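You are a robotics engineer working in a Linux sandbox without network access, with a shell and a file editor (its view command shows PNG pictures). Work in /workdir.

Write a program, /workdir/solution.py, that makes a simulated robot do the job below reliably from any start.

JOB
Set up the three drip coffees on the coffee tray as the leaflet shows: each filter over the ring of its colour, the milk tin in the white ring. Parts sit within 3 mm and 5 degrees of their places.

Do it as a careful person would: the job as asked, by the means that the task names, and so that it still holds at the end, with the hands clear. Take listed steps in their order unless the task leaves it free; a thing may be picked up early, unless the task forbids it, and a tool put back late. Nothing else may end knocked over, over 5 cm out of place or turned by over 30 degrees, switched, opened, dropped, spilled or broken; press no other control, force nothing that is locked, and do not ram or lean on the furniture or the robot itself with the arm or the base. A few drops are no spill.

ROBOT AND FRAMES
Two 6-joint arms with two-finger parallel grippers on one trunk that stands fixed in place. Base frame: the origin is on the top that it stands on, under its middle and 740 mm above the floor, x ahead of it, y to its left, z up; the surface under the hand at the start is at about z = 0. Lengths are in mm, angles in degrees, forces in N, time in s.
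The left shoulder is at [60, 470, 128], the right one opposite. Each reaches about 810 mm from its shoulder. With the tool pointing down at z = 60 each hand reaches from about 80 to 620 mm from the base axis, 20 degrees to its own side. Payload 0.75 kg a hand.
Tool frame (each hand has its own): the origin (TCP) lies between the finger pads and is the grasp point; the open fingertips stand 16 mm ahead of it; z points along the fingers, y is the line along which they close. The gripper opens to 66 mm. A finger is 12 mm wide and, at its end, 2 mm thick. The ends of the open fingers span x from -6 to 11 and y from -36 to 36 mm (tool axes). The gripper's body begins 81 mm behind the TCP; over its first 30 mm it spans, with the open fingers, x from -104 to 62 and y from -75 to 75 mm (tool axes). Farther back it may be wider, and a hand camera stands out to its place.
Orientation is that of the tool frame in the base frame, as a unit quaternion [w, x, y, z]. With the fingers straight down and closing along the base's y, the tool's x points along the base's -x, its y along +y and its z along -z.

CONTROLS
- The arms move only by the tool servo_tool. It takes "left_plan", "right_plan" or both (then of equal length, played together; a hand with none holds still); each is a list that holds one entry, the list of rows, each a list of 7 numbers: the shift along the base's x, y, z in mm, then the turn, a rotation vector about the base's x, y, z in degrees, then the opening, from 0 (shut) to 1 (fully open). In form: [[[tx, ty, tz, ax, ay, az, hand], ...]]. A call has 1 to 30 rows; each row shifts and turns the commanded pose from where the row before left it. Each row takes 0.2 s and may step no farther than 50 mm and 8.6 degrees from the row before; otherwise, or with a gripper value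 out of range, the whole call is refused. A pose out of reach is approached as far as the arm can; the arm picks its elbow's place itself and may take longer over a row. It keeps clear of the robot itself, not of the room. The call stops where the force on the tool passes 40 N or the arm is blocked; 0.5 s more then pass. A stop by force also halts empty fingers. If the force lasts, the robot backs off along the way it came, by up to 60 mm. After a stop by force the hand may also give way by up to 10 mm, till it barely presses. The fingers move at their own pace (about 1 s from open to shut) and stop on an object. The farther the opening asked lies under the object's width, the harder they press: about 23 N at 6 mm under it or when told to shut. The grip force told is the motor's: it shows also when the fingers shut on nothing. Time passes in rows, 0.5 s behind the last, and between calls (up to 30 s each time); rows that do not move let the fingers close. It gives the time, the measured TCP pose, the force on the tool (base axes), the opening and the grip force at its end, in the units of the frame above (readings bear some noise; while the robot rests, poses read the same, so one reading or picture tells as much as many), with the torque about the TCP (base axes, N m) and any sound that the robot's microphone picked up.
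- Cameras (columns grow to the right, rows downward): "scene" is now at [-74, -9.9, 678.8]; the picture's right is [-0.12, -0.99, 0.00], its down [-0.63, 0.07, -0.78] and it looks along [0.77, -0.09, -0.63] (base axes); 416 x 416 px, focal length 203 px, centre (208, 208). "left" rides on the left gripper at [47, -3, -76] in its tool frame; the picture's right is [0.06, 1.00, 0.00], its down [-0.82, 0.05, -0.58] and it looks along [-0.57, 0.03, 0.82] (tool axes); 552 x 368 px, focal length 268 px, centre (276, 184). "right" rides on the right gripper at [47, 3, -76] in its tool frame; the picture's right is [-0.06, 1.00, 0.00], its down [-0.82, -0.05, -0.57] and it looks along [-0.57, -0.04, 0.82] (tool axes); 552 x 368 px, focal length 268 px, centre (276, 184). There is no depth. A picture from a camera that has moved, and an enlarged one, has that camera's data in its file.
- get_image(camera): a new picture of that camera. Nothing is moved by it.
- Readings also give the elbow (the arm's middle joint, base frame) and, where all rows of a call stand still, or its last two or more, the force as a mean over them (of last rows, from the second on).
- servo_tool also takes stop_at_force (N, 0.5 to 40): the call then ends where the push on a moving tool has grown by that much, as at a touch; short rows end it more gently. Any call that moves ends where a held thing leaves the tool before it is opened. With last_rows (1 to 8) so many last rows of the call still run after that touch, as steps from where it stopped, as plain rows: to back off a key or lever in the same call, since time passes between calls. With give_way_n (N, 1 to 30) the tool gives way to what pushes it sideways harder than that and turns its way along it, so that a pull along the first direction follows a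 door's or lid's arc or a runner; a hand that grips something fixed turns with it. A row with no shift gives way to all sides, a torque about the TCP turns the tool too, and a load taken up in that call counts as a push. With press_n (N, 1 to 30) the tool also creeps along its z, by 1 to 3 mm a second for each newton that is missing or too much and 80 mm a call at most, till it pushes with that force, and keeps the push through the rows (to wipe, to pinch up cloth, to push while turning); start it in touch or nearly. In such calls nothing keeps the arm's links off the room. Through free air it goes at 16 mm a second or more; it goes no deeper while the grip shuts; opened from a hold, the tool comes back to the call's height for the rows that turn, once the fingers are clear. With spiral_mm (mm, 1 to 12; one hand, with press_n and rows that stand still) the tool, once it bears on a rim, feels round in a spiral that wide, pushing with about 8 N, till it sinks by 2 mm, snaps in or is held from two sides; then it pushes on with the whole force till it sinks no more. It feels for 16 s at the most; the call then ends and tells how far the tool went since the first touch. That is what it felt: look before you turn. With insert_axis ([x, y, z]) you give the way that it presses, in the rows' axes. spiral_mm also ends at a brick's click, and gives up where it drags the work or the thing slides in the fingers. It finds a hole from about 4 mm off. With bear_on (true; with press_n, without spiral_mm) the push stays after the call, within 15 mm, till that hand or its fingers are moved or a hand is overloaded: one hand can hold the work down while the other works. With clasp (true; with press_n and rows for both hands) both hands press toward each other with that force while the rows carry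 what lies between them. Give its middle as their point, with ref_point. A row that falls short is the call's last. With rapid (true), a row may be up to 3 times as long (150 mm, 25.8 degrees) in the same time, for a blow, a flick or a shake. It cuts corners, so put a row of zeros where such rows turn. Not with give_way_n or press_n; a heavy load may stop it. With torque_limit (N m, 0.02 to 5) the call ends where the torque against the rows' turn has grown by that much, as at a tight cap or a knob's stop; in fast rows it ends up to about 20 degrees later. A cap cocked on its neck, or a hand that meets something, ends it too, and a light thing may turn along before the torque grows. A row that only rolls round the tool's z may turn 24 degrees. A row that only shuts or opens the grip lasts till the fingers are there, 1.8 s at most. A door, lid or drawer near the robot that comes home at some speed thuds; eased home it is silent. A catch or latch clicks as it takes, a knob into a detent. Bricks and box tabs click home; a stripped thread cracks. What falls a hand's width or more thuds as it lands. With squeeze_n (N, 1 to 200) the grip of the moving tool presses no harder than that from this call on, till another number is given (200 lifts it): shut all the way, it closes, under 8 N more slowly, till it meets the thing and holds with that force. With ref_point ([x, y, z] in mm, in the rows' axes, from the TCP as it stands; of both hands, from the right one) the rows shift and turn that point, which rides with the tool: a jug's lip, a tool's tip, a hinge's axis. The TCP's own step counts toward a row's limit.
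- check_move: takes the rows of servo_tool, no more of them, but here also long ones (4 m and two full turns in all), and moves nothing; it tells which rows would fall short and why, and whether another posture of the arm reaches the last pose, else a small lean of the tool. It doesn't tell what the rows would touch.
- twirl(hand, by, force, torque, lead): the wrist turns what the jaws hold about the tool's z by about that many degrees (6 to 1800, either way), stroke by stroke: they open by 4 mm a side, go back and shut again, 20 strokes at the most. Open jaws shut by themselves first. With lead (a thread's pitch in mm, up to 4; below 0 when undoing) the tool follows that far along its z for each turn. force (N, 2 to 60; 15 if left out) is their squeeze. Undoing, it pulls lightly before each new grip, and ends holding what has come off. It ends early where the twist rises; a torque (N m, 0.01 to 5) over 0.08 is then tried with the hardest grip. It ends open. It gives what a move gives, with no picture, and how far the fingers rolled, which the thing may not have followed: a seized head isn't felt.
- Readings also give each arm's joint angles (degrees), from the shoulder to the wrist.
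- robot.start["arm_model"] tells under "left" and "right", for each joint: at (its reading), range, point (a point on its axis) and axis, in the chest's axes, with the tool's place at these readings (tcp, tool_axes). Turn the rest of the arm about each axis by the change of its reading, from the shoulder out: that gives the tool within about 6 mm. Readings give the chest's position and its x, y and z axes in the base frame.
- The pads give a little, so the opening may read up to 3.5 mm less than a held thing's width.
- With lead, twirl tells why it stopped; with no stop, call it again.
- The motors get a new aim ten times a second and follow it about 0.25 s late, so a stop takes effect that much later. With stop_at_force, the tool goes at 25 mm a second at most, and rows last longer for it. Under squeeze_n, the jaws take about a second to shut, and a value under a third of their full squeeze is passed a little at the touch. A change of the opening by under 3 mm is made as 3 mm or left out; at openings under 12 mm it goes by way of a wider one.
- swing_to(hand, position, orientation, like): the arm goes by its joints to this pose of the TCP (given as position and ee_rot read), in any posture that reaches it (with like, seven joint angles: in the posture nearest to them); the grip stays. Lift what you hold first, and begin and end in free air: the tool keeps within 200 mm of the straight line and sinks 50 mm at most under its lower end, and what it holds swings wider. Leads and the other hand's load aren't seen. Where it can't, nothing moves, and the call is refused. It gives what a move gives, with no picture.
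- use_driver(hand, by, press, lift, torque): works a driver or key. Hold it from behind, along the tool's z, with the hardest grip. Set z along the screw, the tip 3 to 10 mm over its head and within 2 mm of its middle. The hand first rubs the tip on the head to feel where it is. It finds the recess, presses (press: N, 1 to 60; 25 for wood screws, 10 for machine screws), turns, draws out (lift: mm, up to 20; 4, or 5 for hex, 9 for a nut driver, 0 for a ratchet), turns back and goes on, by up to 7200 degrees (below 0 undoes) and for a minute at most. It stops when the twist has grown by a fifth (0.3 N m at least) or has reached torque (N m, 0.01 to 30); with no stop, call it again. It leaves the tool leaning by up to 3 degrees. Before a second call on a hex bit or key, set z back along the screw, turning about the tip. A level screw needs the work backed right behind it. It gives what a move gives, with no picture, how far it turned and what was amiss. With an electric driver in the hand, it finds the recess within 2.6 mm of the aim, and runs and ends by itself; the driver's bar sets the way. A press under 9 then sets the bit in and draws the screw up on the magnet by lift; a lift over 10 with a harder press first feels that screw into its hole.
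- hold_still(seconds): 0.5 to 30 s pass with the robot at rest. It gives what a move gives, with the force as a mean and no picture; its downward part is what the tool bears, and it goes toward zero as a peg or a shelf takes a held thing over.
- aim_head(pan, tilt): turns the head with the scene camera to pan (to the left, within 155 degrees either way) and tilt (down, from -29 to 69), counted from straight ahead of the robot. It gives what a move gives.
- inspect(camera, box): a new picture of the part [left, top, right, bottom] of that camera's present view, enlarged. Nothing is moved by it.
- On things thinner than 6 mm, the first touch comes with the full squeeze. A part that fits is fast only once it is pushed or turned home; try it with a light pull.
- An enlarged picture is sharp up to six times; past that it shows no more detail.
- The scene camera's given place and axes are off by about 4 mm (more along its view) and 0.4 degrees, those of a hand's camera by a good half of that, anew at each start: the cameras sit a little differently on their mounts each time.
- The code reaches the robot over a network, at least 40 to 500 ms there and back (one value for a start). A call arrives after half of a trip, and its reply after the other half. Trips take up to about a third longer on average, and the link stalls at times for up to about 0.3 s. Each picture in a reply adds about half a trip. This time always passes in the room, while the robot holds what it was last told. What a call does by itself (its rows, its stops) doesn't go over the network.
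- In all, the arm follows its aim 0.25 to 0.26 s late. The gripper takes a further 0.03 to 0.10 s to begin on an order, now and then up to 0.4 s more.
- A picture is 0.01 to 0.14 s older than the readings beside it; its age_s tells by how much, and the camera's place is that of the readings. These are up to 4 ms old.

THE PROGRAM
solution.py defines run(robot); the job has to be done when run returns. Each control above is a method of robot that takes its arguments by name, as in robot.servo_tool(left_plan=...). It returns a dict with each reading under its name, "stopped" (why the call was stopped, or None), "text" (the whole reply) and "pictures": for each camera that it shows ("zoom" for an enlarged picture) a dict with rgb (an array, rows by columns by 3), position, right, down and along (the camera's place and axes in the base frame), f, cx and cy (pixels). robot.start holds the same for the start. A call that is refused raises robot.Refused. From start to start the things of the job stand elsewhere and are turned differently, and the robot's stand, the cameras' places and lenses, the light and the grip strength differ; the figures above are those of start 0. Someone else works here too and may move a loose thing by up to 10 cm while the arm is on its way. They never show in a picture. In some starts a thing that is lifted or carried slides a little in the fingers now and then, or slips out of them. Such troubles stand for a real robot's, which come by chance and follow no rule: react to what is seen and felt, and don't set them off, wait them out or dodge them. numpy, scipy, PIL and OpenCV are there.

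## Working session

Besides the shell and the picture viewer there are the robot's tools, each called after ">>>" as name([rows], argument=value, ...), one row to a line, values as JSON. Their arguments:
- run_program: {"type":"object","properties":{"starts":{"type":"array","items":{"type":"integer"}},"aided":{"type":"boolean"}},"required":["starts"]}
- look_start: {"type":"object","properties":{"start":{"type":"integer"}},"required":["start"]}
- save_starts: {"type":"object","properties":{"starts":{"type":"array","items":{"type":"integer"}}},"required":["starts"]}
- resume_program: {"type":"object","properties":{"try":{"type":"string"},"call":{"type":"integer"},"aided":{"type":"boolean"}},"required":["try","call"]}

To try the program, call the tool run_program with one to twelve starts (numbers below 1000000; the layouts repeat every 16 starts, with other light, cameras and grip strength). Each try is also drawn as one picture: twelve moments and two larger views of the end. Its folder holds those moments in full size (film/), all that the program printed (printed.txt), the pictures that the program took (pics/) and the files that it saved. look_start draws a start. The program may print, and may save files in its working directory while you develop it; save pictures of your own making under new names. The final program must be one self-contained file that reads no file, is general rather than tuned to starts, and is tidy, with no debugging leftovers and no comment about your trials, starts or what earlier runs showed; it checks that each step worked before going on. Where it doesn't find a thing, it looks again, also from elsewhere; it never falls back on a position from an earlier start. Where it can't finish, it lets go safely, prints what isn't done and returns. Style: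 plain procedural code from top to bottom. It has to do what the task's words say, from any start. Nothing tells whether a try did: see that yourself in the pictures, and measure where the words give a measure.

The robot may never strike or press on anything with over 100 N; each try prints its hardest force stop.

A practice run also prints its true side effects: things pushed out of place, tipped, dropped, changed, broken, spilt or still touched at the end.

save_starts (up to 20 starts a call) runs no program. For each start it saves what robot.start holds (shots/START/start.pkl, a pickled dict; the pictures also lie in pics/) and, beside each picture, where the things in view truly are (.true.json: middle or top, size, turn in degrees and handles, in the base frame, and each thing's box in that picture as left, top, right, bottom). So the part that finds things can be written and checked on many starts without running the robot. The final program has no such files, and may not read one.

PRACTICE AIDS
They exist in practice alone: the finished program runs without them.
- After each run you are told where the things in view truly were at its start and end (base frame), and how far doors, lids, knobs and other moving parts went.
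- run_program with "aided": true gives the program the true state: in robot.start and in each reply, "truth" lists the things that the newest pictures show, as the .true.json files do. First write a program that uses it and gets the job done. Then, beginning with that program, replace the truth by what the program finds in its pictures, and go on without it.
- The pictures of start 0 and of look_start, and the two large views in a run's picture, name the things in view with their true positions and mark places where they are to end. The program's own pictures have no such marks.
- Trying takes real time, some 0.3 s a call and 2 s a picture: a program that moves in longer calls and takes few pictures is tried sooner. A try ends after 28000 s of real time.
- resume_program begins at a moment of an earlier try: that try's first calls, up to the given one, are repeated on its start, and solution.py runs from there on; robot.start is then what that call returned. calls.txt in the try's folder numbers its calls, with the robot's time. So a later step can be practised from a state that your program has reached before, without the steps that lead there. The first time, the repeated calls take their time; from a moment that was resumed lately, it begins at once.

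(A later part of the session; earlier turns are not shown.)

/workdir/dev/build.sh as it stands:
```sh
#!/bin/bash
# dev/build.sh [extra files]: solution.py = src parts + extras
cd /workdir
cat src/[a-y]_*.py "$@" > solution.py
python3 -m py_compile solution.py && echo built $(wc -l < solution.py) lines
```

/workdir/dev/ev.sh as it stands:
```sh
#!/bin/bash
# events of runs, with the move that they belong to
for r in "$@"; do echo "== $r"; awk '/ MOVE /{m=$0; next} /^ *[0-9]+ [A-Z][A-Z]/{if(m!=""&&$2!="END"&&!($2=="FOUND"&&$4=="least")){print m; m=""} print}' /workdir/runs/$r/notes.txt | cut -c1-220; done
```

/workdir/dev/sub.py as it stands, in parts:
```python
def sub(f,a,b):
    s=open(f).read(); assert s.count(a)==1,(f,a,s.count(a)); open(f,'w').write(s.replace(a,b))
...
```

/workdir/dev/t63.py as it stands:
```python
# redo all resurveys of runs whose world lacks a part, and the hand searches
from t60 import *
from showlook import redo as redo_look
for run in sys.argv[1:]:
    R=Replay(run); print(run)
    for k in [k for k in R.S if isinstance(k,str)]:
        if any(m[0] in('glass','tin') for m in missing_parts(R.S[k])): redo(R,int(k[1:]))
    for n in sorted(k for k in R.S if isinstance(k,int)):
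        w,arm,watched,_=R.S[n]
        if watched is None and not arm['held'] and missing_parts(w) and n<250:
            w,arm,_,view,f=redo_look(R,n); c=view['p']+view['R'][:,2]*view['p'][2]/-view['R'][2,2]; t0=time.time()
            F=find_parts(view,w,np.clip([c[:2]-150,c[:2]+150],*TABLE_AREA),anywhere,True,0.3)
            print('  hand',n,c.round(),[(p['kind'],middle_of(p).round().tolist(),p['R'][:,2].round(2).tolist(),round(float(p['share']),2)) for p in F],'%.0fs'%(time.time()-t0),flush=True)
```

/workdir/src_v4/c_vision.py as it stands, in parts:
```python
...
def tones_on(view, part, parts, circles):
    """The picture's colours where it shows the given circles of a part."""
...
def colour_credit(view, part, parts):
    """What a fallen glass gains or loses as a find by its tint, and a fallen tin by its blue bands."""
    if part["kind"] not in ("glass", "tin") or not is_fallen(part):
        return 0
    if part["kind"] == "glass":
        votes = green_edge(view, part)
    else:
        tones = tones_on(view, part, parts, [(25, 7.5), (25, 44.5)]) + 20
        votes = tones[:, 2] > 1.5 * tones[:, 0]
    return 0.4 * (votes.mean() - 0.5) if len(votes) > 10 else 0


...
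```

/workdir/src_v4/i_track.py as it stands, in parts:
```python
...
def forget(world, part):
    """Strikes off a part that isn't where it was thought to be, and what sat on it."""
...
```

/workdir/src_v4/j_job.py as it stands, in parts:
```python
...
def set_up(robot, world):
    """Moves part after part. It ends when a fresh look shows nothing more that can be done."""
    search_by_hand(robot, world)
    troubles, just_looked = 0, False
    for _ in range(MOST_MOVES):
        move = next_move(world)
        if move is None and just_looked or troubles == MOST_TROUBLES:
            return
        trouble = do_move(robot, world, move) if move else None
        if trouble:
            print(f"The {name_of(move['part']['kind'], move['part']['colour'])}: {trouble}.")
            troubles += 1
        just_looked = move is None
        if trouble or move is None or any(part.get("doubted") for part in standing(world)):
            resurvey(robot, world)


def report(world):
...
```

```bash
cd /workdir/dev; python3 - <<'E'
from sub import *
sub('../src/c_vision.py','''        tones = tones_on(view, part, parts, [(25, 7.5), (25, 44.5)]) + 20
        votes = tones[:, 2] > 1.5 * tones[:, 0]
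''','''        red, green, blue = tones_on(view, part, parts, [(25, 7.5), (25, 44.5)]).T + 20
        votes = (blue > 1.5 * red) & (blue > 1.15 * green)
''')
sub('../src/j_job.py','''        just_looked = move is None
''','''        just_looked = move is None
        if just_looked:
            for part in list(filter(is_fallen, world["parts"])):
                forget(world, part)
''')
sub('t63.py',"            F=find_parts","            if c[0]>800: continue\n            F=find_parts")
E
(OMP_NUM_THREADS=1 timeout 550 python3 t63.py 020_start111 2>&1 | cut -c1-230 | tail -14) & (OMP_NUM_THREADS=1 timeout 550 python3 t63.py 022_start0 022_start1 2>&1 | cut -c1-230 | tail -20) ; wait
```

```text
020_start111
r55 28s lost [('glass', [441.0, 238.0, 8.0])] found [('tin', None, [261.0, 337.0, 25.0], [-0.99, 0.13, 0.0], 1.08), ('glass', None, [398.0, 309.0, 48.0], [0.0, 0.0, 1.0], 0.72)] missing []
  hand 76 [421. 292.   0.] [('tin', [469.0, 172.0, 34.0], [-0.74, 0.67, -0.07], 0.41)] 10s
  hand 78 [766.  15.   0.] [('tin', [689.0, -102.0, 26.0], [-0.11, -0.03, 0.99], 0.46)] 4s
  hand 80 [699. 296.   0.] [('tin', [685.0, 394.0, 27.0], [0.03, -0.1, 0.99], 0.34)] 5s
  hand 82 [460. 250.   0.] [('tin', [521.0, 107.0, 32.0], [0.16, -0.22, 0.96], 0.55)] 9s
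  hand 86 [ 538. -188.    0.] [('tin', [669.0, -266.0, 36.0], [0.17, 0.16, 0.97], 0.49)] 9s
  hand 88 [583. 127.   0.] [('tin', [479.0, 250.0, 34.0], [-0.0, 0.0, 1.0], 0.46)] 9s
  hand 90 [762. -55.   0.] [('tin', [642.0, 63.0, 34.0], [-0.21, 0.98, 0.03], 0.38)] 3s
022_start0
r37 10s lost [] found [('tin', None, [402.0, 350.0, 33.0], [-0.7, 0.71, 0.0], 1.19)] missing []
r133 14s lost [] found [('glass', None, [404.0, -379.0, 35.0], [-0.62, -0.78, 0.11], 0.91)] missing []
022_start1
r36 8s lost [] found [('tin', None, [399.0, 193.0, 32.0], [-0.52, 0.85, 0.01], 1.13)] missing []
r107 10s lost [] found [] missing [('glass', None)]
  hand 142 [678. 165.   0.] [('glass', [624.0, 49.0, 34.0], [-0.98, 0.22, 0.03], 0.31)] 7s
  hand 146 [ 570. -239.    0.] [('glass', [460.0, -149.0, 52.0], [0.91, -0.36, 0.22], 0.5)] 12s
  hand 148 [656.  65.   0.] [('glass', [682.0, 126.0, 40.0], [-0.02, -0.04, 1.0], 0.51)] 8s
  hand 150 [767.  65.   0.] [('glass', [683.0, 154.0, 40.0], [-0.02, 0.01, 1.0], 0.49)] 4s
  hand 155 [693. 172.   0.] [('glass', [694.0, 309.0, 25.0], [-0.49, 0.87, -0.03], 0.38)] 6s
  hand 157 [442. 129.   0.] [('glass', [490.0, -13.0, 49.0], [0.66, -0.75, -0.06], 0.45)] 11s
  hand 162 [ 762. -173.    0.] [('glass', [676.0, -166.0, 46.0], [0.39, 0.16, 0.91], 0.45)] 4s
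```

```bash
cd /workdir; dev/build.sh dev/x_log.py
```

```text
built 2394 lines
```

>>> run_program(starts=[107,111,112,113,114,115,116,117,118,119,120,121])

```text
start 107: the program ran to its end; ended at 1247 s after 680 calls; force stops 0; side effects: none; picture: runs/023_start107/film.png
truly, at the start (base frame, mm): coffee tray middle [490.0, -24.0, 21.0], turned 90.0 degrees; small drip glass middle [384.0, -413.0, 48.0], turned 6.0 degrees; red drip plate middle [529.0, -289.0, 17.0], turned -77.0 degrees; red filter chamber middle [406.0, 135.0, 39.0], turned 180.0 degrees; coffee press disc middle [485.0, 138.0, 24.0], turned 88.0 degrees; red filter lid middle [608.0, 150.0, 23.0], turned -76.0 degrees; small drip glass middle [403.0, -281.0, 48.0], turned 90.0 degrees; gold drip plate middle [663.0, -21.0, 17.0], turned -149.0 degrees; gold filter chamber middle [404.0, -183.0, 39.0], turned 180.0 degrees; coffee press disc middle [613.0, -282.0, 24.0], turned 90.0 degrees; gold filter lid middle [612.0, -380.0, 23.0], turned 90.0 degrees; small drip glass middle [364.0, 242.0, 48.0], turned -52.0 degrees; teal drip plate middle [614.0, -184.0, 17.0], turned 90.0 degrees; teal filter chamber middle [517.0, -412.0, 39.0], turned 171.0 degrees; coffee press disc middle [559.0, 369.0, 24.0], turned 165.0 degrees; teal filter lid middle [597.0, 257.0, 23.0], turned -154.0 degrees
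truly, at the end (base frame, mm): coffee tray middle [490.0, -24.0, 21.0], turned 90.0 degrees; small drip glass middle [542.0, -76.0, 62.0], turned 36.0 degrees; red drip plate middle [438.0, -77.0, 105.0], turned -52.0 degrees; red filter chamber middle [438.0, -77.0, 135.0], turned 90.0 degrees; red filter lid middle [439.0, -77.0, 175.0], turned -100.0 degrees; small drip glass middle [438.0, -76.0, 62.0], turned 107.0 degrees; gold drip plate middle [439.0, 29.0, 105.0], turned -95.0 degrees; gold filter chamber middle [438.0, 28.0, 135.0], turned -91.0 degrees; gold filter lid middle [438.0, 28.0, 175.0], turned 132.0 degrees; small drip glass middle [438.0, 28.0, 62.0], turned -64.0 degrees; teal drip plate middle [541.0, -77.0, 105.0], turned 101.0 degrees; teal filter chamber middle [541.0, -77.0, 135.0], turned -91.0 degrees; teal filter lid middle [542.0, -77.0, 175.0], turned -162.0 degrees; orange t-shirt middle [313.0, 508.0, 32.0], its own corners (two of the hem, then the upper outer ends) [[317.0, 429.0, 1.0], [309.0, 501.0, 1.0], [411.0, 557.0, 1.0], [236.0, 453.0, 1.0]], the middle of its top edge [336.0, 592.0, 5.0], 20% lying open; coffee leaflet middle [201.0, -89.0, 133.0], turned 82.0 degrees
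The teal lid: it isn't where it was.
The three coffees and the tin are set up.

start 111: the program ran to its end; ended at 1777 s after 713 calls; force stops 0; side effects: none; picture: runs/023_start111/film.png
truly, at the start (base frame, mm): coffee tray middle [481.0, -18.0, 21.0], turned 90.0 degrees; small drip glass middle [377.0, -395.0, 48.0], turned 125.0 degrees; red drip plate middle [501.0, -275.0, 17.0], turned 90.0 degrees; red filter chamber middle [396.0, 141.0, 39.0], turned 180.0 degrees; coffee press disc middle [501.0, -177.0, 24.0], turned 90.0 degrees; red filter lid middle [672.0, 63.0, 20.0], turned -162.0 degrees; small drip glass middle [396.0, -275.0, 48.0], turned 90.0 degrees; gold drip plate middle [501.0, 141.0, 17.0], turned 90.0 degrees; gold filter chamber middle [396.0, -177.0, 39.0], turned 180.0 degrees; coffee press disc middle [606.0, -275.0, 24.0], turned 90.0 degrees; gold filter lid middle [621.0, -355.0, 23.0], turned 147.0 degrees; small drip glass middle [437.0, 237.0, 48.0], turned -126.0 degrees; teal drip plate middle [606.0, -177.0, 17.0], turned 90.0 degrees; teal filter chamber middle [500.0, -373.0, 39.0], turned 180.0 degrees; coffee press disc middle [644.0, 234.0, 24.0], turned 87.0 degrees; teal filter lid middle [587.0, 361.0, 23.0], turned -114.0 degrees
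truly, at the end (base frame, mm): coffee tray middle [481.0, -18.0, 21.0], turned 90.0 degrees; small drip glass middle [533.0, -70.0, 62.0], turned 152.0 degrees; red drip plate middle [427.0, -69.0, 105.0], turned 136.0 degrees; red filter chamber middle [591.0, 314.0, 44.0], turned -15.0 degrees; coffee press disc middle [501.0, -177.0, 24.0], turned 90.0 degrees; red filter lid middle [672.0, 63.0, 20.0], turned -162.0 degrees; small drip glass middle [428.0, -70.0, 62.0], turned 107.0 degrees; gold drip plate middle [429.0, 34.0, 105.0], turned 77.0 degrees; gold filter chamber middle [430.0, 33.0, 135.0], turned -90.0 degrees; coffee press disc middle [606.0, -275.0, 24.0], turned 90.0 degrees; gold filter lid middle [621.0, -355.0, 23.0], turned 147.0 degrees; small drip glass middle [429.0, 34.0, 62.0], turned -144.0 degrees; teal drip plate middle [532.0, -70.0, 105.0], turned 102.0 degrees; teal filter chamber middle [533.0, -70.0, 135.0], turned -90.0 degrees; coffee press disc middle [644.0, 234.0, 24.0], turned 87.0 degrees; teal filter lid middle [587.0, 364.0, 23.0], turned -115.0 degrees
The gold plate: it slipped out.
The gold plate: it slipped out.
The red chamber: it slipped out.
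The red chamber: it isn't where it was.
The red chamber: it isn't where it was.
The red chamber: it isn't where it was.
Not done: there is no chamber at the red ring; there is no disc at the teal ring; there is no disc at the gold ring; there is no disc at the red ring; there is no lid at the teal ring; there is no lid at the gold ring; there is no lid at the red ring.

start 112: the program ran to its end; ended at 887 s after 568 calls; force stops 0; side effects: none; picture: runs/023_start112/film.png
truly, at the start (base frame, mm): coffee tray middle [482.0, -20.0, 21.0], turned 90.0 degrees; small drip glass middle [408.0, -449.0, 44.0], turned -159.0 degrees; red drip plate middle [502.0, -277.0, 17.0], turned 90.0 degrees; red filter chamber middle [397.0, 139.0, 39.0], turned 180.0 degrees; coffee press disc middle [653.0, -69.0, 24.0], turned -146.0 degrees; red filter lid middle [590.0, 188.0, 23.0], turned 76.0 degrees; small drip glass middle [375.0, -281.0, 48.0], turned 84.0 degrees; gold drip plate middle [502.0, 139.0, 17.0], turned 90.0 degrees; gold filter chamber middle [397.0, -179.0, 39.0], turned 180.0 degrees; coffee press disc middle [607.0, -277.0, 24.0], turned 90.0 degrees; gold filter lid middle [649.0, -352.0, 23.0], turned 163.0 degrees; small drip glass middle [489.0, 252.0, 48.0], turned -20.0 degrees; teal drip plate middle [607.0, -179.0, 17.0], turned 90.0 degrees; teal filter chamber middle [494.0, -417.0, 39.0], turned 95.0 degrees; coffee press disc middle [682.0, 233.0, 20.0], turned -5.0 degrees; teal filter lid middle [588.0, 324.0, 23.0], turned 67.0 degrees
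truly, at the end (base frame, mm): coffee tray middle [482.0, -20.0, 21.0], turned 90.0 degrees; small drip glass middle [534.0, -72.0, 62.0], turned -124.0 degrees; red drip plate middle [431.0, -71.0, 105.0], turned 114.0 degrees; red filter chamber middle [430.0, -72.0, 135.0], turned 90.0 degrees; red filter lid middle [431.0, -73.0, 175.0], turned 61.0 degrees; small drip glass middle [431.0, -73.0, 62.0], turned 101.0 degrees; gold drip plate middle [431.0, 33.0, 105.0], turned 65.0 degrees; gold filter chamber middle [431.0, 33.0, 135.0], turned -90.0 degrees; gold filter lid middle [430.0, 32.0, 175.0], turned -155.0 degrees; small drip glass middle [431.0, 32.0, 62.0], turned -42.0 degrees; teal drip plate middle [533.0, -72.0, 105.0], turned 102.0 degrees; teal filter chamber middle [534.0, -73.0, 135.0], turned 88.0 degrees; teal filter lid middle [534.0, -72.0, 175.0], turned 62.0 degrees; orange t-shirt middle [313.0, 508.0, 32.0], its own corners (two of the hem, then the upper outer ends) [[317.0, 429.0, 1.0], [309.0, 501.0, 1.0], [411.0, 557.0, 1.0], [236.0, 453.0, 1.0]], the middle of its top edge [336.0, 592.0, 5.0], 20% lying open
The three coffees and the tin are set up.

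start 113: the program ran to its end; ended at 789 s after 303 calls; force stops 0; side effects: none; picture: runs/023_start113/film.png
truly, at the start (base frame, mm): coffee tray middle [482.0, -120.0, 21.0], turned 90.0 degrees; small drip glass middle [407.0, -514.0, 48.0], turned -143.0 degrees; red drip plate middle [505.0, -387.0, 17.0], turned -174.0 degrees; red filter chamber middle [397.0, 39.0, 39.0], turned 180.0 degrees; coffee press disc middle [532.0, -284.0, 24.0], turned -9.0 degrees; red filter lid middle [669.0, -38.0, 21.0], turned 145.0 degrees; small drip glass middle [355.0, -391.0, 48.0], turned -126.0 degrees; gold drip plate middle [502.0, 39.0, 17.0], turned 90.0 degrees; gold filter chamber middle [401.0, -299.0, 39.0], turned -6.0 degrees; coffee press disc middle [628.0, -412.0, 24.0], turned -177.0 degrees; gold filter lid middle [613.0, -547.0, 15.0], turned 148.0 degrees; small drip glass middle [604.0, 231.0, 48.0], turned -70.0 degrees; teal drip plate middle [667.0, -211.0, 15.0], turned 45.0 degrees; teal filter chamber middle [502.0, -475.0, 39.0], turned 180.0 degrees; coffee press disc middle [319.0, 170.0, 20.0], turned 58.0 degrees; teal filter lid middle [593.0, 135.0, 23.0], turned 179.0 degrees
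truly, at the end (base frame, mm): coffee tray middle [482.0, -120.0, 21.0], turned 90.0 degrees; small drip glass middle [534.0, -172.0, 62.0], turned -104.0 degrees; red drip plate middle [505.0, -387.0, 17.0], turned -174.0 degrees; red filter chamber middle [374.0, 55.0, 39.0], turned 110.0 degrees; coffee press disc middle [532.0, -284.0, 24.0], turned -9.0 degrees; red filter lid middle [669.0, -38.0, 21.0], turned 145.0 degrees; small drip glass middle [310.0, -280.0, 27.0], turned -177.0 degrees; gold drip plate middle [502.0, 39.0, 17.0], turned 90.0 degrees; gold filter chamber middle [392.0, -450.0, 39.0], turned -12.0 degrees; coffee press disc middle [628.0, -412.0, 24.0], turned -177.0 degrees; gold filter lid middle [613.0, -547.0, 15.0], turned 148.0 degrees; small drip glass middle [430.0, -68.0, 62.0], turned -102.0 degrees; teal drip plate middle [667.0, -211.0, 15.0], turned 45.0 degrees; teal filter chamber middle [502.0, -475.0, 39.0], turned 180.0 degrees; coffee press disc middle [319.0, 170.0, 20.0], turned 58.0 degrees; teal filter lid middle [608.0, -325.0, 23.0], turned 113.0 degrees
The glass: it slipped out.
Not done: there is no glass at the red ring; there is no plate at the teal ring; there is no plate at the gold ring; there is no plate at the red ring; there is no chamber at the teal ring; there is no chamber at the gold ring; there is no chamber at the red ring; there is no disc at the teal ring; there is no disc at the gold ring; there is no disc at the red ring; there is no lid at the teal ring; there is no lid at the gold ring; there is no lid at the red ring.

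start 114: the program ran to its end; ended at 1120 s after 615 calls; force stops 0; side effects: none; picture: runs/023_start114/film.png
truly, at the start (base frame, mm): coffee tray middle [482.0, -20.0, 21.0], turned 90.0 degrees; small drip glass middle [376.0, -445.0, 40.0], turned 10.0 degrees; red drip plate middle [502.0, -277.0, 17.0], turned 90.0 degrees; red filter chamber middle [391.0, 130.0, 39.0], turned 2.0 degrees; coffee press disc middle [483.0, -183.0, 24.0], turned 155.0 degrees; red filter lid middle [670.0, -22.0, 21.0], turned 14.0 degrees; small drip glass middle [390.0, -322.0, 48.0], turned 105.0 degrees; gold drip plate middle [502.0, 139.0, 17.0], turned 90.0 degrees; gold filter chamber middle [397.0, -179.0, 39.0], turned 180.0 degrees; coffee press disc middle [617.0, -308.0, 24.0], turned -168.0 degrees; gold filter lid middle [622.0, -446.0, 15.0], turned -81.0 degrees; small drip glass middle [364.0, 251.0, 48.0], turned -65.0 degrees; teal drip plate middle [635.0, -201.0, 17.0], turned 119.0 degrees; teal filter chamber middle [513.0, -440.0, 35.0], turned 72.0 degrees; coffee press disc middle [578.0, 293.0, 24.0], turned -59.0 degrees; teal filter lid middle [502.0, 237.0, 23.0], turned 90.0 degrees
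truly, at the end (base frame, mm): coffee tray middle [482.0, -20.0, 21.0], turned 90.0 degrees; small drip glass middle [534.0, -73.0, 62.0], turned 46.0 degrees; red drip plate middle [430.0, -73.0, 105.0], turned 114.0 degrees; red filter chamber middle [430.0, -72.0, 135.0], turned 91.0 degrees; coffee press disc middle [534.0, -72.0, 142.0], turned 161.0 degrees; red filter lid middle [429.0, -71.0, 175.0], turned 31.0 degrees; small drip glass middle [431.0, -71.0, 62.0], turned 128.0 degrees; gold drip plate middle [430.0, 31.0, 105.0], turned 65.0 degrees; gold filter chamber middle [431.0, 31.0, 135.0], turned -90.0 degrees; coffee press disc middle [430.0, -72.0, 142.0], turned -136.0 degrees; gold filter lid middle [430.0, 31.0, 175.0], turned -30.0 degrees; small drip glass middle [430.0, 32.0, 62.0], turned -79.0 degrees; teal drip plate middle [533.0, -72.0, 105.0], turned 134.0 degrees; teal filter chamber middle [534.0, -72.0, 135.0], turned 90.0 degrees; coffee press disc middle [431.0, 31.0, 142.0], turned -91.0 degrees; teal filter lid middle [534.0, -72.0, 175.0], turned 1.0 degrees
The red chamber: it isn't where it was.
The three coffees and the tin are set up.

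start 115: the program ran to its end; ended at 847 s after 519 calls; force stops 0; side effects: none; picture: runs/023_start115/film.png
truly, at the start (base frame, mm): coffee tray middle [482.0, -20.0, 21.0], turned 90.0 degrees; small drip glass middle [458.0, -447.0, 40.0], turned -160.0 degrees; red drip plate middle [462.0, -307.0, 17.0], turned 85.0 degrees; red filter chamber middle [628.0, 148.0, 39.0], turned 130.0 degrees; coffee press disc middle [552.0, -188.0, 24.0], turned -23.0 degrees; red filter lid middle [649.0, 21.0, 23.0], turned -75.0 degrees; small drip glass middle [369.0, -280.0, 48.0], turned -101.0 degrees; gold drip plate middle [502.0, 139.0, 17.0], turned 90.0 degrees; gold filter chamber middle [397.0, -179.0, 39.0], turned 180.0 degrees; coffee press disc middle [594.0, -275.0, 24.0], turned 144.0 degrees; gold filter lid middle [639.0, -429.0, 20.0], turned 115.0 degrees; small drip glass middle [403.0, 211.0, 48.0], turned 3.0 degrees; teal drip plate middle [644.0, -110.0, 17.0], turned 95.0 degrees; teal filter chamber middle [533.0, -436.0, 36.0], turned -94.0 degrees; coffee press disc middle [646.0, 304.0, 24.0], turned -59.0 degrees; teal filter lid middle [502.0, 237.0, 23.0], turned 90.0 degrees
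truly, at the end (base frame, mm): coffee tray middle [482.0, -20.0, 21.0], turned 90.0 degrees; small drip glass middle [534.0, -72.0, 62.0], turned -123.0 degrees; red drip plate middle [431.0, -72.0, 105.0], turned 110.0 degrees; red filter chamber middle [431.0, -72.0, 135.0], turned 88.0 degrees; coffee press disc middle [535.0, -71.0, 142.0], turned -12.0 degrees; red filter lid middle [649.0, 21.0, 23.0], turned -75.0 degrees; small drip glass middle [430.0, -72.0, 62.0], turned -85.0 degrees; gold drip plate middle [429.0, 31.0, 105.0], turned 76.0 degrees; gold filter chamber middle [429.0, 32.0, 135.0], turned -90.0 degrees; gold filter lid middle [429.0, 32.0, 175.0], turned 160.0 degrees; small drip glass middle [430.0, 32.0, 62.0], turned -10.0 degrees; teal drip plate middle [535.0, -72.0, 105.0], turned 67.0 degrees; teal filter chamber middle [534.0, -72.0, 135.0], turned -90.0 degrees; coffee press disc middle [430.0, 30.0, 142.0], turned -92.0 degrees; teal filter lid middle [535.0, -72.0, 175.0], turned 121.0 degrees; small milk tin middle [535.0, 32.0, 48.0], turned 46.0 degrees
Not done: there is no lid at the red ring.

start 116: the program ran to its end; ended at 934 s after 652 calls; force stops 0; side effects: none; picture: runs/023_start116/film.png
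truly, at the start (base frame, mm): coffee tray middle [482.0, -70.0, 21.0], turned 90.0 degrees; small drip glass middle [403.0, -458.0, 48.0], turned 119.0 degrees; red drip plate middle [502.0, -327.0, 17.0], turned 90.0 degrees; red filter chamber middle [397.0, 89.0, 39.0], turned 180.0 degrees; coffee press disc middle [486.0, -236.0, 24.0], turned -82.0 degrees; red filter lid middle [658.0, 106.0, 23.0], turned -149.0 degrees; small drip glass middle [361.0, -358.0, 48.0], turned 120.0 degrees; gold drip plate middle [502.0, 89.0, 17.0], turned 90.0 degrees; gold filter chamber middle [397.0, -229.0, 39.0], turned 180.0 degrees; coffee press disc middle [607.0, -327.0, 24.0], turned 90.0 degrees; gold filter lid middle [645.0, -486.0, 19.0], turned -9.0 degrees; small drip glass middle [346.0, 192.0, 48.0], turned 60.0 degrees; teal drip plate middle [667.0, -202.0, 15.0], turned -26.0 degrees; teal filter chamber middle [518.0, -483.0, 36.0], turned -115.0 degrees; coffee press disc middle [672.0, 222.0, 22.0], turned 165.0 degrees; teal filter lid middle [502.0, 187.0, 23.0], turned 90.0 degrees
truly, at the end (base frame, mm): coffee tray middle [482.0, -70.0, 21.0], turned 90.0 degrees; small drip glass middle [535.0, -123.0, 62.0], turned 153.0 degrees; red drip plate middle [430.0, -123.0, 105.0], turned 116.0 degrees; red filter chamber middle [430.0, -123.0, 135.0], turned -90.0 degrees; red filter lid middle [430.0, -123.0, 175.0], turned -175.0 degrees; small drip glass middle [430.0, -122.0, 62.0], turned 143.0 degrees; gold drip plate middle [429.0, -18.0, 105.0], turned 77.0 degrees; gold filter chamber middle [430.0, -18.0, 135.0], turned -91.0 degrees; gold filter lid middle [430.0, -18.0, 175.0], turned 43.0 degrees; small drip glass middle [430.0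, -19.0, 62.0], turned 50.0 degrees; teal drip plate middle [534.0, -123.0, 105.0], turned -16.0 degrees; teal filter chamber middle [534.0, -122.0, 135.0], turned -91.0 degrees; teal filter lid middle [534.0, -121.0, 175.0], turned 53.0 degrees; orange t-shirt middle [313.0, 458.0, 32.0], its own corners (two of the hem, then the upper outer ends) [[317.0, 379.0, 1.0], [309.0, 451.0, 1.0], [411.0, 507.0, 1.0], [236.0, 403.0, 1.0]], the middle of its top edge [336.0, 542.0, 5.0], 20% lying open
The gold plate: it slipped out.
Not done: the disc at the gold ring doesn't sit level.

start 117: the program ran to its end; ended at 849 s after 564 calls; force stops 0; side effects: none; picture: runs/023_start117/film.png
truly, at the start (base frame, mm): coffee tray middle [482.0, -20.0, 21.0], turned 90.0 degrees; small drip glass middle [371.0, -386.0, 48.0], turned 62.0 degrees; red drip plate middle [502.0, -277.0, 17.0], turned 90.0 degrees; red filter chamber middle [397.0, 139.0, 39.0], turned 180.0 degrees; coffee press disc middle [502.0, -179.0, 24.0], turned 90.0 degrees; red filter lid middle [655.0, 161.0, 23.0], turned 114.0 degrees; small drip glass middle [371.0, -280.0, 48.0], turned 4.0 degrees; gold drip plate middle [502.0, 139.0, 17.0], turned 90.0 degrees; gold filter chamber middle [397.0, -179.0, 39.0], turned 180.0 degrees; coffee press disc middle [624.0, -311.0, 24.0], turned 175.0 degrees; gold filter lid middle [647.0, -417.0, 23.0], turned 73.0 degrees; small drip glass middle [566.0, 358.0, 48.0], turned -13.0 degrees; teal drip plate middle [649.0, -184.0, 17.0], turned 102.0 degrees; teal filter chamber middle [506.0, -405.0, 39.0], turned 134.0 degrees; coffee press disc middle [633.0, 266.0, 24.0], turned -179.0 degrees; teal filter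 lid middle [323.0, 267.0, 19.0], turned 16.0 degrees
truly, at the end (base frame, mm): coffee tray middle [482.0, -20.0, 21.0], turned 90.0 degrees; small drip glass middle [534.0, -72.0, 62.0], turned 86.0 degrees; red drip plate middle [430.0, -74.0, 105.0], turned 115.0 degrees; red filter chamber middle [431.0, -74.0, 135.0], turned 90.0 degrees; red filter lid middle [430.0, -73.0, 175.0], turned 86.0 degrees; small drip glass middle [430.0, -72.0, 62.0], turned 19.0 degrees; gold drip plate middle [429.0, 31.0, 105.0], turned 65.0 degrees; gold filter chamber middle [430.0, 31.0, 135.0], turned -90.0 degrees; gold filter lid middle [432.0, 31.0, 175.0], turned 121.0 degrees; small drip glass middle [430.0, 32.0, 62.0], turned -51.0 degrees; teal drip plate middle [534.0, -73.0, 105.0], turned 115.0 degrees; teal filter chamber middle [534.0, -72.0, 135.0], turned 90.0 degrees; teal filter lid middle [534.0, -72.0, 175.0], turned 26.0 degrees; orange t-shirt middle [313.0, 508.0, 32.0], its own corners (two of the hem, then the upper outer ends) [[317.0, 429.0, 1.0], [309.0, 501.0, 1.0], [411.0, 557.0, 1.0], [236.0, 453.0, 1.0]], the middle of its top edge [336.0, 592.0, 5.0], 20% lying open
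The teal lid: it slipped out.
The three coffees and the tin are set up.

start 118: the program ran to its end; ended at 956 s after 557 calls; force stops 0; side effects: none; picture: runs/023_start118/film.png
truly, at the start (base frame, mm): coffee tray middle [482.0, -20.0, 21.0], turned 90.0 degrees; small drip glass middle [357.0, -402.0, 48.0], turned -60.0 degrees; red drip plate middle [502.0, -277.0, 17.0], turned 90.0 degrees; red filter chamber middle [388.0, 192.0, 39.0], turned -113.0 degrees; coffee press disc middle [502.0, -179.0, 24.0], turned 90.0 degrees; red filter lid middle [681.0, 73.0, 19.0], turned -167.0 degrees; small drip glass middle [372.0, -310.0, 48.0], turned 129.0 degrees; gold drip plate middle [502.0, 139.0, 17.0], turned 90.0 degrees; gold filter chamber middle [384.0, -219.0, 39.0], turned 7.0 degrees; coffee press disc middle [587.0, -275.0, 24.0], turned 157.0 degrees; gold filter lid middle [634.0, -376.0, 23.0], turned -135.0 degrees; small drip glass middle [607.0, 236.0, 48.0], turned -155.0 degrees; teal drip plate middle [649.0, -107.0, 17.0], turned -159.0 degrees; teal filter chamber middle [520.0, -403.0, 39.0], turned 69.0 degrees; coffee press disc middle [618.0, 334.0, 24.0], turned -36.0 degrees; teal filter lid middle [502.0, 237.0, 23.0], turned 90.0 degrees
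truly, at the end (base frame, mm): coffee tray middle [482.0, -20.0, 21.0], turned 90.0 degrees; red drip plate middle [430.0, -71.0, 105.0], turned 113.0 degrees; red filter chamber middle [430.0, -71.0, 135.0], turned -91.0 degrees; red filter lid middle [431.0, -72.0, 175.0], turned 170.0 degrees; small drip glass middle [431.0, -72.0, 62.0], turned 149.0 degrees; gold drip plate middle [430.0, 32.0, 105.0], turned 78.0 degrees; gold filter chamber middle [430.0, 32.0, 135.0], turned 90.0 degrees; gold filter lid middle [431.0, 32.0, 175.0], turned -91.0 degrees; small drip glass middle [429.0, 33.0, 62.0], turned 178.0 degrees; teal drip plate middle [534.0, -72.0, 105.0], turned 174.0 degrees; teal filter chamber middle [534.0, -72.0, 135.0], turned 90.0 degrees; teal filter lid middle [534.0, -72.0, 175.0], turned 63.0 degrees; orange t-shirt middle [313.0, 508.0, 32.0], its own corners (two of the hem, then the upper outer ends) [[317.0, 429.0, 1.0], [309.0, 501.0, 1.0], [411.0, 557.0, 1.0], [236.0, 453.0, 1.0]], the middle of its top edge [336.0, 592.0, 5.0], 20% lying open
The red chamber: it isn't where it was.
The three coffees and the tin are set up.

start 119: the program ran to its end; ended at 951 s after 575 calls; force stops 0; side effects: none; picture: runs/023_start119/film.png
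truly, at the start (base frame, mm): coffee tray middle [482.0, -20.0, 21.0], turned 90.0 degrees; small drip glass middle [365.0, -443.0, 44.0], turned -145.0 degrees; red drip plate middle [502.0, -277.0, 17.0], turned 90.0 degrees; red filter chamber middle [361.0, 181.0, 39.0], turned -73.0 degrees; coffee press disc middle [502.0, -179.0, 24.0], turned 90.0 degrees; red filter lid middle [638.0, 159.0, 23.0], turned 34.0 degrees; small drip glass middle [376.0, -279.0, 48.0], turned 177.0 degrees; gold drip plate middle [502.0, 139.0, 17.0], turned 90.0 degrees; gold filter chamber middle [382.0, -178.0, 39.0], turned -82.0 degrees; coffee press disc middle [592.0, -290.0, 24.0], turned -81.0 degrees; gold filter lid middle [618.0, -446.0, 15.0], turned -123.0 degrees; small drip glass middle [470.0, 240.0, 48.0], turned -75.0 degrees; teal drip plate middle [660.0, -137.0, 17.0], turned 149.0 degrees; teal filter chamber middle [506.0, -413.0, 39.0], turned -24.0 degrees; coffee press disc middle [684.0, 291.0, 20.0], turned -36.0 degrees; teal filter lid middle [551.0, 326.0, 23.0], turned 90.0 degrees
truly, at the end (base frame, mm): coffee tray middle [482.0, -20.0, 21.0], turned 90.0 degrees; red drip plate middle [428.0, -72.0, 105.0], turned 113.0 degrees; red filter chamber middle [429.0, -74.0, 135.0], turned -91.0 degrees; red filter lid middle [429.0, -73.0, 175.0], turned 6.0 degrees; small drip glass middle [430.0, -72.0, 62.0], turned -167.0 degrees; gold drip plate middle [431.0, 32.0, 105.0], turned 77.0 degrees; gold filter chamber middle [431.0, 31.0, 135.0], turned -90.0 degrees; gold filter lid middle [431.0, 32.0, 175.0], turned -72.0 degrees; small drip glass middle [430.0, 32.0, 62.0], turned -96.0 degrees; teal drip plate middle [534.0, -73.0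, 105.0], turned 151.0 degrees; teal filter chamber middle [534.0, -72.0, 135.0], turned 90.0 degrees; teal filter lid middle [534.0, -73.0, 175.0], turned 63.0 degrees; orange t-shirt middle [313.0, 508.0, 32.0], its own corners (two of the hem, then the upper outer ends) [[317.0, 429.0, 1.0], [309.0, 501.0, 1.0], [411.0, 557.0, 1.0], [236.0, 453.0, 1.0]], the middle of its top edge [336.0, 592.0, 5.0], 20% lying open
The three coffees and the tin are set up.

start 120: the program ran to its end; ended at 987 s after 595 calls; force stops 0; side effects: none; picture: runs/023_start120/film.png
truly, at the start (base frame, mm): coffee tray middle [482.0, -20.0, 21.0], turned 90.0 degrees; small drip glass middle [380.0, -436.0, 45.0], turned -63.0 degrees; red drip plate middle [502.0, -277.0, 17.0], turned 90.0 degrees; red filter chamber middle [397.0, 139.0, 39.0], turned 180.0 degrees; coffee press disc middle [536.0, -166.0, 24.0], turned 173.0 degrees; red filter lid middle [661.0, -23.0, 23.0], turned 41.0 degrees; small drip glass middle [401.0, -321.0, 48.0], turned -81.0 degrees; gold drip plate middle [502.0, 139.0, 17.0], turned 90.0 degrees; gold filter chamber middle [397.0, -179.0, 39.0], turned 180.0 degrees; coffee press disc middle [607.0, -277.0, 24.0], turned 90.0 degrees; gold filter lid middle [617.0, -415.0, 23.0], turned 132.0 degrees; small drip glass middle [549.0, 373.0, 48.0], turned -161.0 degrees; teal drip plate middle [671.0, -159.0, 14.0], turned -152.0 degrees; teal filter chamber middle [492.0, -450.0, 31.0], turned -93.0 degrees; coffee press disc middle [655.0, 300.0, 24.0], turned 138.0 degrees; teal filter lid middle [502.0, 237.0, 23.0], turned 90.0 degrees
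truly, at the end (base frame, mm): coffee tray middle [482.0, -20.0, 21.0], turned 90.0 degrees; small drip glass middle [535.0, -72.0, 62.0], turned -32.0 degrees; red drip plate middle [430.0, -72.0, 105.0], turned 114.0 degrees; red filter chamber middle [429.0, -73.0, 135.0], turned 89.0 degrees; coffee press disc middle [533.0, -71.0, 142.0], turned 180.0 degrees; red filter lid middle [429.0, -73.0, 175.0], turned 73.0 degrees; small drip glass middle [430.0, -72.0, 62.0], turned -56.0 degrees; gold drip plate middle [429.0, 32.0, 105.0], turned 64.0 degrees; gold filter chamber middle [430.0, 32.0, 135.0], turned -90.0 degrees; coffee press disc middle [430.0, -72.0, 142.0], turned 118.0 degrees; gold filter lid middle [431.0, 33.0, 175.0], turned -180.0 degrees; small drip glass middle [429.0, 32.0, 62.0], turned 161.0 degrees; teal drip plate middle [534.0, -72.0, 105.0], turned -141.0 degrees; teal filter chamber middle [534.0, -72.0, 135.0], turned -90.0 degrees; coffee press disc middle [430.0, 31.0, 142.0], turned 104.0 degrees; teal filter lid middle [534.0, -72.0, 175.0], turned 65.0 degrees
The disc: it slipped out.
The three coffees and the tin are set up.

start 121: the program ran to its end; ended at 972 s after 643 calls; force stops 0; side effects: none; picture: runs/023_start121/film.png
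truly, at the start (base frame, mm): coffee tray middle [482.0, -20.0, 21.0], turned 90.0 degrees; small drip glass middle [368.0, -454.0, 40.0], turned 47.0 degrees; red drip plate middle [482.0, -293.0, 17.0], turned 9.0 degrees; red filter chamber middle [400.0, 201.0, 39.0], turned 49.0 degrees; coffee press disc middle [680.0, -86.0, 20.0], turned 65.0 degrees; red filter lid middle [672.0, 66.0, 20.0], turned 70.0 degrees; small drip glass middle [387.0, -336.0, 48.0], turned 0.0 degrees; gold drip plate middle [502.0, 139.0, 17.0], turned 90.0 degrees; gold filter chamber middle [397.0, -179.0, 39.0], turned 180.0 degrees; coffee press disc middle [607.0, -277.0, 24.0], turned 90.0 degrees; gold filter lid middle [607.0, -375.0, 23.0], turned 90.0 degrees; small drip glass middle [558.0, 365.0, 48.0], turned -20.0 degrees; teal drip plate middle [607.0, -179.0, 17.0], turned 90.0 degrees; teal filter chamber middle [485.0, -416.0, 39.0], turned -169.0 degrees; coffee press disc middle [607.0, 237.0, 24.0], turned 90.0 degrees; teal filter lid middle [529.0, 250.0, 23.0], turned 148.0 degrees
truly, at the end (base frame, mm): coffee tray middle [482.0, -20.0, 21.0], turned 90.0 degrees; red drip plate middle [430.0, -72.0, 105.0], turned 34.0 degrees; red filter chamber middle [429.0, -72.0, 135.0], turned 88.0 degrees; red filter lid middle [430.0, -71.0, 175.0], turned 48.0 degrees; small drip glass middle [430.0, -73.0, 62.0], turned 25.0 degrees; gold drip plate middle [430.0, 32.0, 105.0], turned 77.0 degrees; gold filter chamber middle [430.0, 32.0, 135.0], turned -90.0 degrees; gold filter lid middle [430.0, 31.0, 175.0], turned 133.0 degrees; small drip glass middle [430.0, 33.0, 62.0], turned -58.0 degrees; teal drip plate middle [533.0, -73.0, 105.0],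 turned 100.0 degrees; teal filter chamber middle [534.0, -73.0, 135.0], turned -94.0 degrees; teal filter lid middle [533.0, -72.0, 175.0], turned 75.0 degrees; orange t-shirt middle [313.0, 508.0, 32.0], its own corners (two of the hem, then the upper outer ends) [[317.0, 429.0, 1.0], [309.0, 501.0, 1.0], [411.0, 557.0, 1.0], [236.0, 453.0, 1.0]], the middle of its top edge [336.0, 592.0, 5.0], 20% lying open
The teal lid: it isn't where it was.
The three coffees and the tin are set up.
```

```bash
cd /workdir; dev/ev.sh 023_start111 023_start113 023_start115 023_start116
```

```text
== 023_start111
 15 FOUND 16 least 0.56
160 MOVE t346 plate:gold [504. 142.   8.] -> gold left lean 14 take 0 put 0 cost 1
176 STOPPED servo_tool stopped in row 7 (left hand): the held thing left the tool; the commanded pose is now the measured one
177 FORGET plate:gold [506.1 140.   81.7]
179 TROUBLE it slipped out
179 RESURVEY
226 FOUND []
226 FOUND [('plate:gold', [503.0, 142.0, 17.0], [-0.0, -0.0, 1.0], 0.8)]
228 MOVE t440 plate:gold [503. 142.   8.] -> gold left lean 14 take 0 put 0 cost 1
239 STOPPED servo_tool stopped in row 9 (left hand): the held thing left the tool; the commanded pose is now the measured one
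240 FORGET plate:gold [502.2 141.8 101.7]
242 TROUBLE it slipped out
242 RESURVEY
289 FOUND [('plate:gold', [498.0, 144.0, 17.0], [-0.0, -0.0, 1.0], 0.97)]
380 MOVE t710 chamber:red [540. 264.   8.] -> red left lean 40 take 0 put 0 cost 6
393 STOPPED servo_tool stopped in row 15 (left hand): the held thing left the tool; the commanded pose is now the measured one
393 SOUND thud
394 FORGET chamber:red [537.8 262.3 212.6]
396 TROUBLE it slipped out
396 RESURVEY
443 FOUND []
443 FOUND [('chamber:red', [618.0, 322.0, 34.0], [-0.98, -0.2, 0.07], 0.7)]
445 AGAIN chamber:red 0.33>0.33 [0. 0. 0.] [0. 0. 0.]
445 FORGET chamber:red [648.5 328.1  31.7]
445 FOUND [('chamber:red', [602.0, 319.0, 37.0], [0.96, 0.27, -0.09], 0.67)]
447 AGAIN chamber:red 0.35>0.35 [0. 0. 0.] [0. 0. 0.]
447 FORGET chamber:red [571.9 310.4  39.5]
447 FOUND [('chamber:red', [618.0, 322.0, 34.0], [-0.98, -0.2, 0.07], 0.55)]
449 AGAIN chamber:red 0.29>0.29 [0. 0. 0.] [0. 0. 0.]
449 FORGET chamber:red [648.5 328.1  31.7]
449 HANDSEARCH [('chamber', 'red')]
451 FOUND [('chamber:red', [602.0, 296.0, 36.0], [0.86, 0.5, -0.07], 0.55)]
453 AGAIN chamber:red 0.41>0.41 [0. 0. 0.] [0. 0. 0.]
453 MOVE t912 chamber:red [575. 281.  39.] -> [521. 227.  16.] left lean 80 take 41 put -24 cost 20
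455 AGAIN chamber:red 0.37>0.37 [0. 0. 0.] [0. 0. 0.]
455 FORGET chamber:red [574.  281.8  38.4]
455 TROUBLE it isn't where it was
455 RESURVEY
502 FOUND []
502 FOUND [('chamber:red', [602.0, 318.0, 36.0], [0.97, 0.21, -0.11], 0.52)]
504 AGAIN chamber:red 0.29>0.29 [0. 0. 0.] [0. 0. 0.]
504 FORGET chamber:red [571.6 311.8  39.8]
504 FOUND []
504 HANDSEARCH [('chamber', 'red')]
506 FOUND [('chamber:red', [616.0, 285.0, 37.0], [0.86, 0.49, 0.12], 0.72)]
508 AGAIN chamber:red 0.45>0.45 [0. 0. 0.] [0. 0. 0.]
508 MOVE t1052 chamber:red [589. 269.  33.] -> [521. 227.  16.] left lean 80 take 25 put -24 cost 15
510 AGAIN chamber:red 0.36>0.36 [0. 0. 0.] [0. 0. 0.]
510 FORGET chamber:red [589.1 269.7  34.6]
510 TROUBLE it isn't where it was
510 RESURVEY
557 FOUND []
557 FOUND []
557 HANDSEARCH [('chamber', 'red')]
559 FOUND [('chamber:red', [566.0, 348.0, 41.0], [-0.27, -0.94, 0.2], 0.5)]
561 AGAIN chamber:red 0.32>0.32 [0. 0. 0.] [0. 0. 0.]
561 FORGET chamber:red [574.5 377.5  34.7]
563 FOUND [('chamber:red', [578.0, 334.0, 36.0], [-0.62, -0.77, -0.17], 0.58)]
565 AGAIN chamber:red 0.47>0.47 [0. 0. 0.] [0. 0. 0.]
565 MOVE t1182 chamber:red [597. 358.  41.] -> [539. 245.  16.] left lean 80 take -118 put -24 cost 15
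568 AGAIN chamber:red 0.00>0.00 [0. 0. 0.] [0. 0. 0.]
568 FORGET chamber:red [596.9 357.9  41.5]
568 TROUBLE it isn't where it was
568 RESURVEY
616 FOUND []
616 FOUND [('chamber:red', [569.0, 318.0, 40.0], [-0.91, 0.15, 0.38], 0.47)]
618 AGAIN chamber:red 0.29>0.29 [0. 0. 0.] [0. 0. 0.]
618 FORGET chamber:red [597.  313.   27.9]
618 FOUND []
618 HANDSEARCH [('chamber', 'red')]
620 FOUND []
622 FOUND []
624 FOUND []
626 FOUND []
628 FOUND [('chamber:red', [513.0, 56.0, 61.0], [0.03, -0.98, 0.19], 0.57)]
630 AGAIN chamber:red 0.36>0.36 [0. 0. 0.] [0. 0. 0.]
630 FORGET chamber:red [511.7  86.2  54.9]
632 FOUND []
634 FOUND []
637 FOUND [('chamber:red', [510.0, -37.0, 66.0], [-0.97, 0.18, 0.15], 0.58)]
639 AGAIN chamber:red 0.36>0.36 [0. 0. 0.] [0. 0. 0.]
639 FORGET chamber:red [540.1 -42.4  62.3]
641 FOUND []
643 FOUND []
643 MISSING [('chamber', 'red')]
643 RESURVEY
690 FOUND []
690 FOUND []
690 HANDSEARCH [('chamber', 'red')]
692 FOUND []
695 FOUND [('chamber:red', [407.0, 69.0, 64.0], [-0.01, -0.9, 0.43], 0.72)]
697 AGAIN chamber:red 0.38>0.38 [0. 0. 0.] [0. 0. 0.]
697 FORGET chamber:red [406.1  97.2  50.2]
699 FOUND []
701 FOUND []
703 FOUND []
705 FOUND []
707 FOUND []
710 FOUND [('chamber:red', [522.0, -8.0, 63.0], [-0.97, -0.19, -0.13], 0.52)]
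712 AGAIN chamber:red 0.44>0.67 [-14.6  -9.8  10.2] [ 0.6 -3.3  1.9]
713 END cpu 952
== 023_start113
 13 FOUND 15 least 0.69
 13 HANDSEARCH [('plate', 'gold')]
 20 FOUND [('plate:gold', [506.0, 44.0, 16.0], [0.0, 0.0, 1.0], 0.8)]
156 MOVE t298 glass: [ 361. -386.    8.] -> red right lean 0 take 0 put 0 cost 0
169 STOPPED servo_tool stopped in row 12 (right hand): the held thing left the tool; the commanded pose is now the measured one
170 FORGET glass: [ 358.5 -384.3   88.4]
172 TROUBLE it slipped out
172 RESURVEY
206 FOUND []
206 FOUND [('glass:', [415.0, 24.0, 36.0], [0.01, -1.0, 0.02], 0.49)]
208 AGAIN glass: 0.17>0.17 [0. 0. 0.] [0. 0. 0.]
208 FORGET glass: [414.6  64.4  35.5]
208 FOUND [('glass:', [434.0, 25.0, 36.0], [0.01, -1.0, 0.02], 0.46)]
210 AGAIN glass: 0.22>0.22 [0. 0. 0.] [0. 0. 0.]
210 FORGET glass: [434.1  64.6  35.7]
210 FOUND [('glass:', [596.0, -111.0, 34.0], [-0.1, -0.99, 0.01], 0.42)]
213 AGAIN glass: 0.38>0.38 [0. 0. 0.] [0. 0. 0.]
213 FORGET glass: [598.2 -71.5  31.4]
213 HANDSEARCH [('glass', None)]
215 FOUND []
218 FOUND [('glass:', [422.0, -13.0, 37.0], [0.21, -0.98, 0.04], 0.55)]
221 AGAIN glass: 0.22>0.22 [0. 0. 0.] [0. 0. 0.]
221 FORGET glass: [413.7  26.1  35.2]
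224 FOUND [('glass:', [405.0, -10.0, 47.0], [0.5, -0.86, 0.09], 0.64)]
227 AGAIN glass: 0.24>0.24 [0. 0. 0.] [0. 0. 0.]
227 FORGET glass: [385.   24.5  43.8]
229 FOUND [('glass:', [451.0, -247.0, 45.0], [-0.1, 0.16, 0.98], 0.54)]
231 AGAIN glass: 0.16>0.16 [0. 0. 0.] [0. 0. 0.]
231 FORGET glass: [ 454.7 -253.2    6.2]
233 FOUND []
236 FOUND []
238 FOUND []
241 FOUND []
243 FOUND []
245 FOUND [('glass:', [316.0, -276.0, 28.0], [-0.03, 0.99, 0.1], 0.65)]
247 MOVE t661 chamber:gold [ 407. -294.    8.] -> [ 399. -446.    8.] right lean 0 take -12 put 11 cost 0
264 FORGET glass: [ 316.9 -316.8   24.3]
264 RESURVEY
298 FOUND []
298 FOUND []
298 HANDSEARCH [('glass', None)]
300 FOUND [('glass:', [315.0, -276.0, 27.0], [-0.06, 0.99, 0.09], 0.61)]
303 END cpu 383
== 023_start115
 13 FOUND 16 least 0.63
256 MOVE t459 chamber:gold [ 402. -184.    8.] -> gold right lean 32 take -60 put 17 cost 7
278 REDO off [-1.5 -1.8] dz -0.4 tilt 0.2 yaw -0.8 
459 MOVE t784 lid:gold [ 644. -430.    6.] -> gold right lean 32 take 0 put 0 cost 4
484 RESURVEY
519 END cpu 71
== 023_start116
 15 FOUND 16 least 0.67
104 MOVE t208 tin: [369. 311.   8.] -> white left lean 36 take -12 put 0 cost 5
132 AGAIN tin: 0.56>0.56 [0. 0. 0.] [0. 0. 0.]
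157 MOVE t297 glass: [345. 198.   7.] -> gold left lean 24 take 0 put 0 cost 2
161 AGAIN glass: 0.57>0.57 [0. 0. 0.] [0. 0. 0.]
234 MOVE t414 plate:gold [500.  95.   8.] -> gold left lean 24 take 0 put 0 cost 2
248 STOPPED servo_tool stopped in row 6 (left hand): the held thing left the tool; the commanded pose is now the measured one
249 FORGET plate:gold [500.3  95.   28.8]
251 TROUBLE it slipped out
251 RESURVEY
304 FOUND [('plate:gold', [499.0, 95.0, 17.0], [-0.0, -0.0, 1.0], 0.88)]
453 MOVE t695 disc: [663. 228.   7.] -> gold left lean 40 take 0 put 0 cost 19
490 AGAIN disc: 0.47>0.58 [ 3.4 -5.7  3.4] [-15.8  -9.6  -0.1]
490 REDO off [ 3.5 -4.2] dz 3.1 tilt 19.0  doesn't sit level
574 MOVE t875 lid:red [656. 112.   8.] -> red left lean 48 take 0 put 0 cost 13
599 RESURVEY
652 END cpu 101
```

```bash
cd /workdir/dev; cat showlook.py; ls ../runs/023_start111/pics | sed -n '1,3p;100,104p'; python3 showlook.py 023_start111 445 447 451 453 455 506
```

```text
# showlook.py RUN n1 n2 ... : redo these looks with the present src and draw the outlines
from lib import *
from replay import *
import copy
def redo(R,n):
    world,arm,watched,a=copy.deepcopy(R.S[n]); R.n=n-1
    f=look(R,world,arm,watched,*a)['share']; pic=R.reply(n)['pictures'][arm['hand']]
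    if arm['held']: arm['held'].update(carried(pose_of(arm),arm['hold']))
    return world,arm,watched,hand_view(arm,pic),f
if __name__=='__main__':
    R=Replay(sys.argv[1]); ims=[]
    for n in map(int,sys.argv[2:]):
        world,arm,watched,view,f=redo(R,n); parts=standing(world)
        im=draw(view,parts,1.5 if 0 else 1,only=in_sight(view,parts,650)); cv2.putText(im,'%d f%.2f'%(n,f),(4,360),0,.5,(0,255,255),1); ims.append(im)
    cols=min(3,len(ims)); ims+=[ims[0]*0]*(-len(ims)%cols)
    cv2.imwrite('/workdir/viz/a.png',np.vstack([np.hstack(ims[i:i+cols]) for i in range(0,len(ims),cols)]))
000_left.json
000_left.png
000_right.json
196_left.png
207_left.json
207_left.png
214_scene.json
214_scene.png
```

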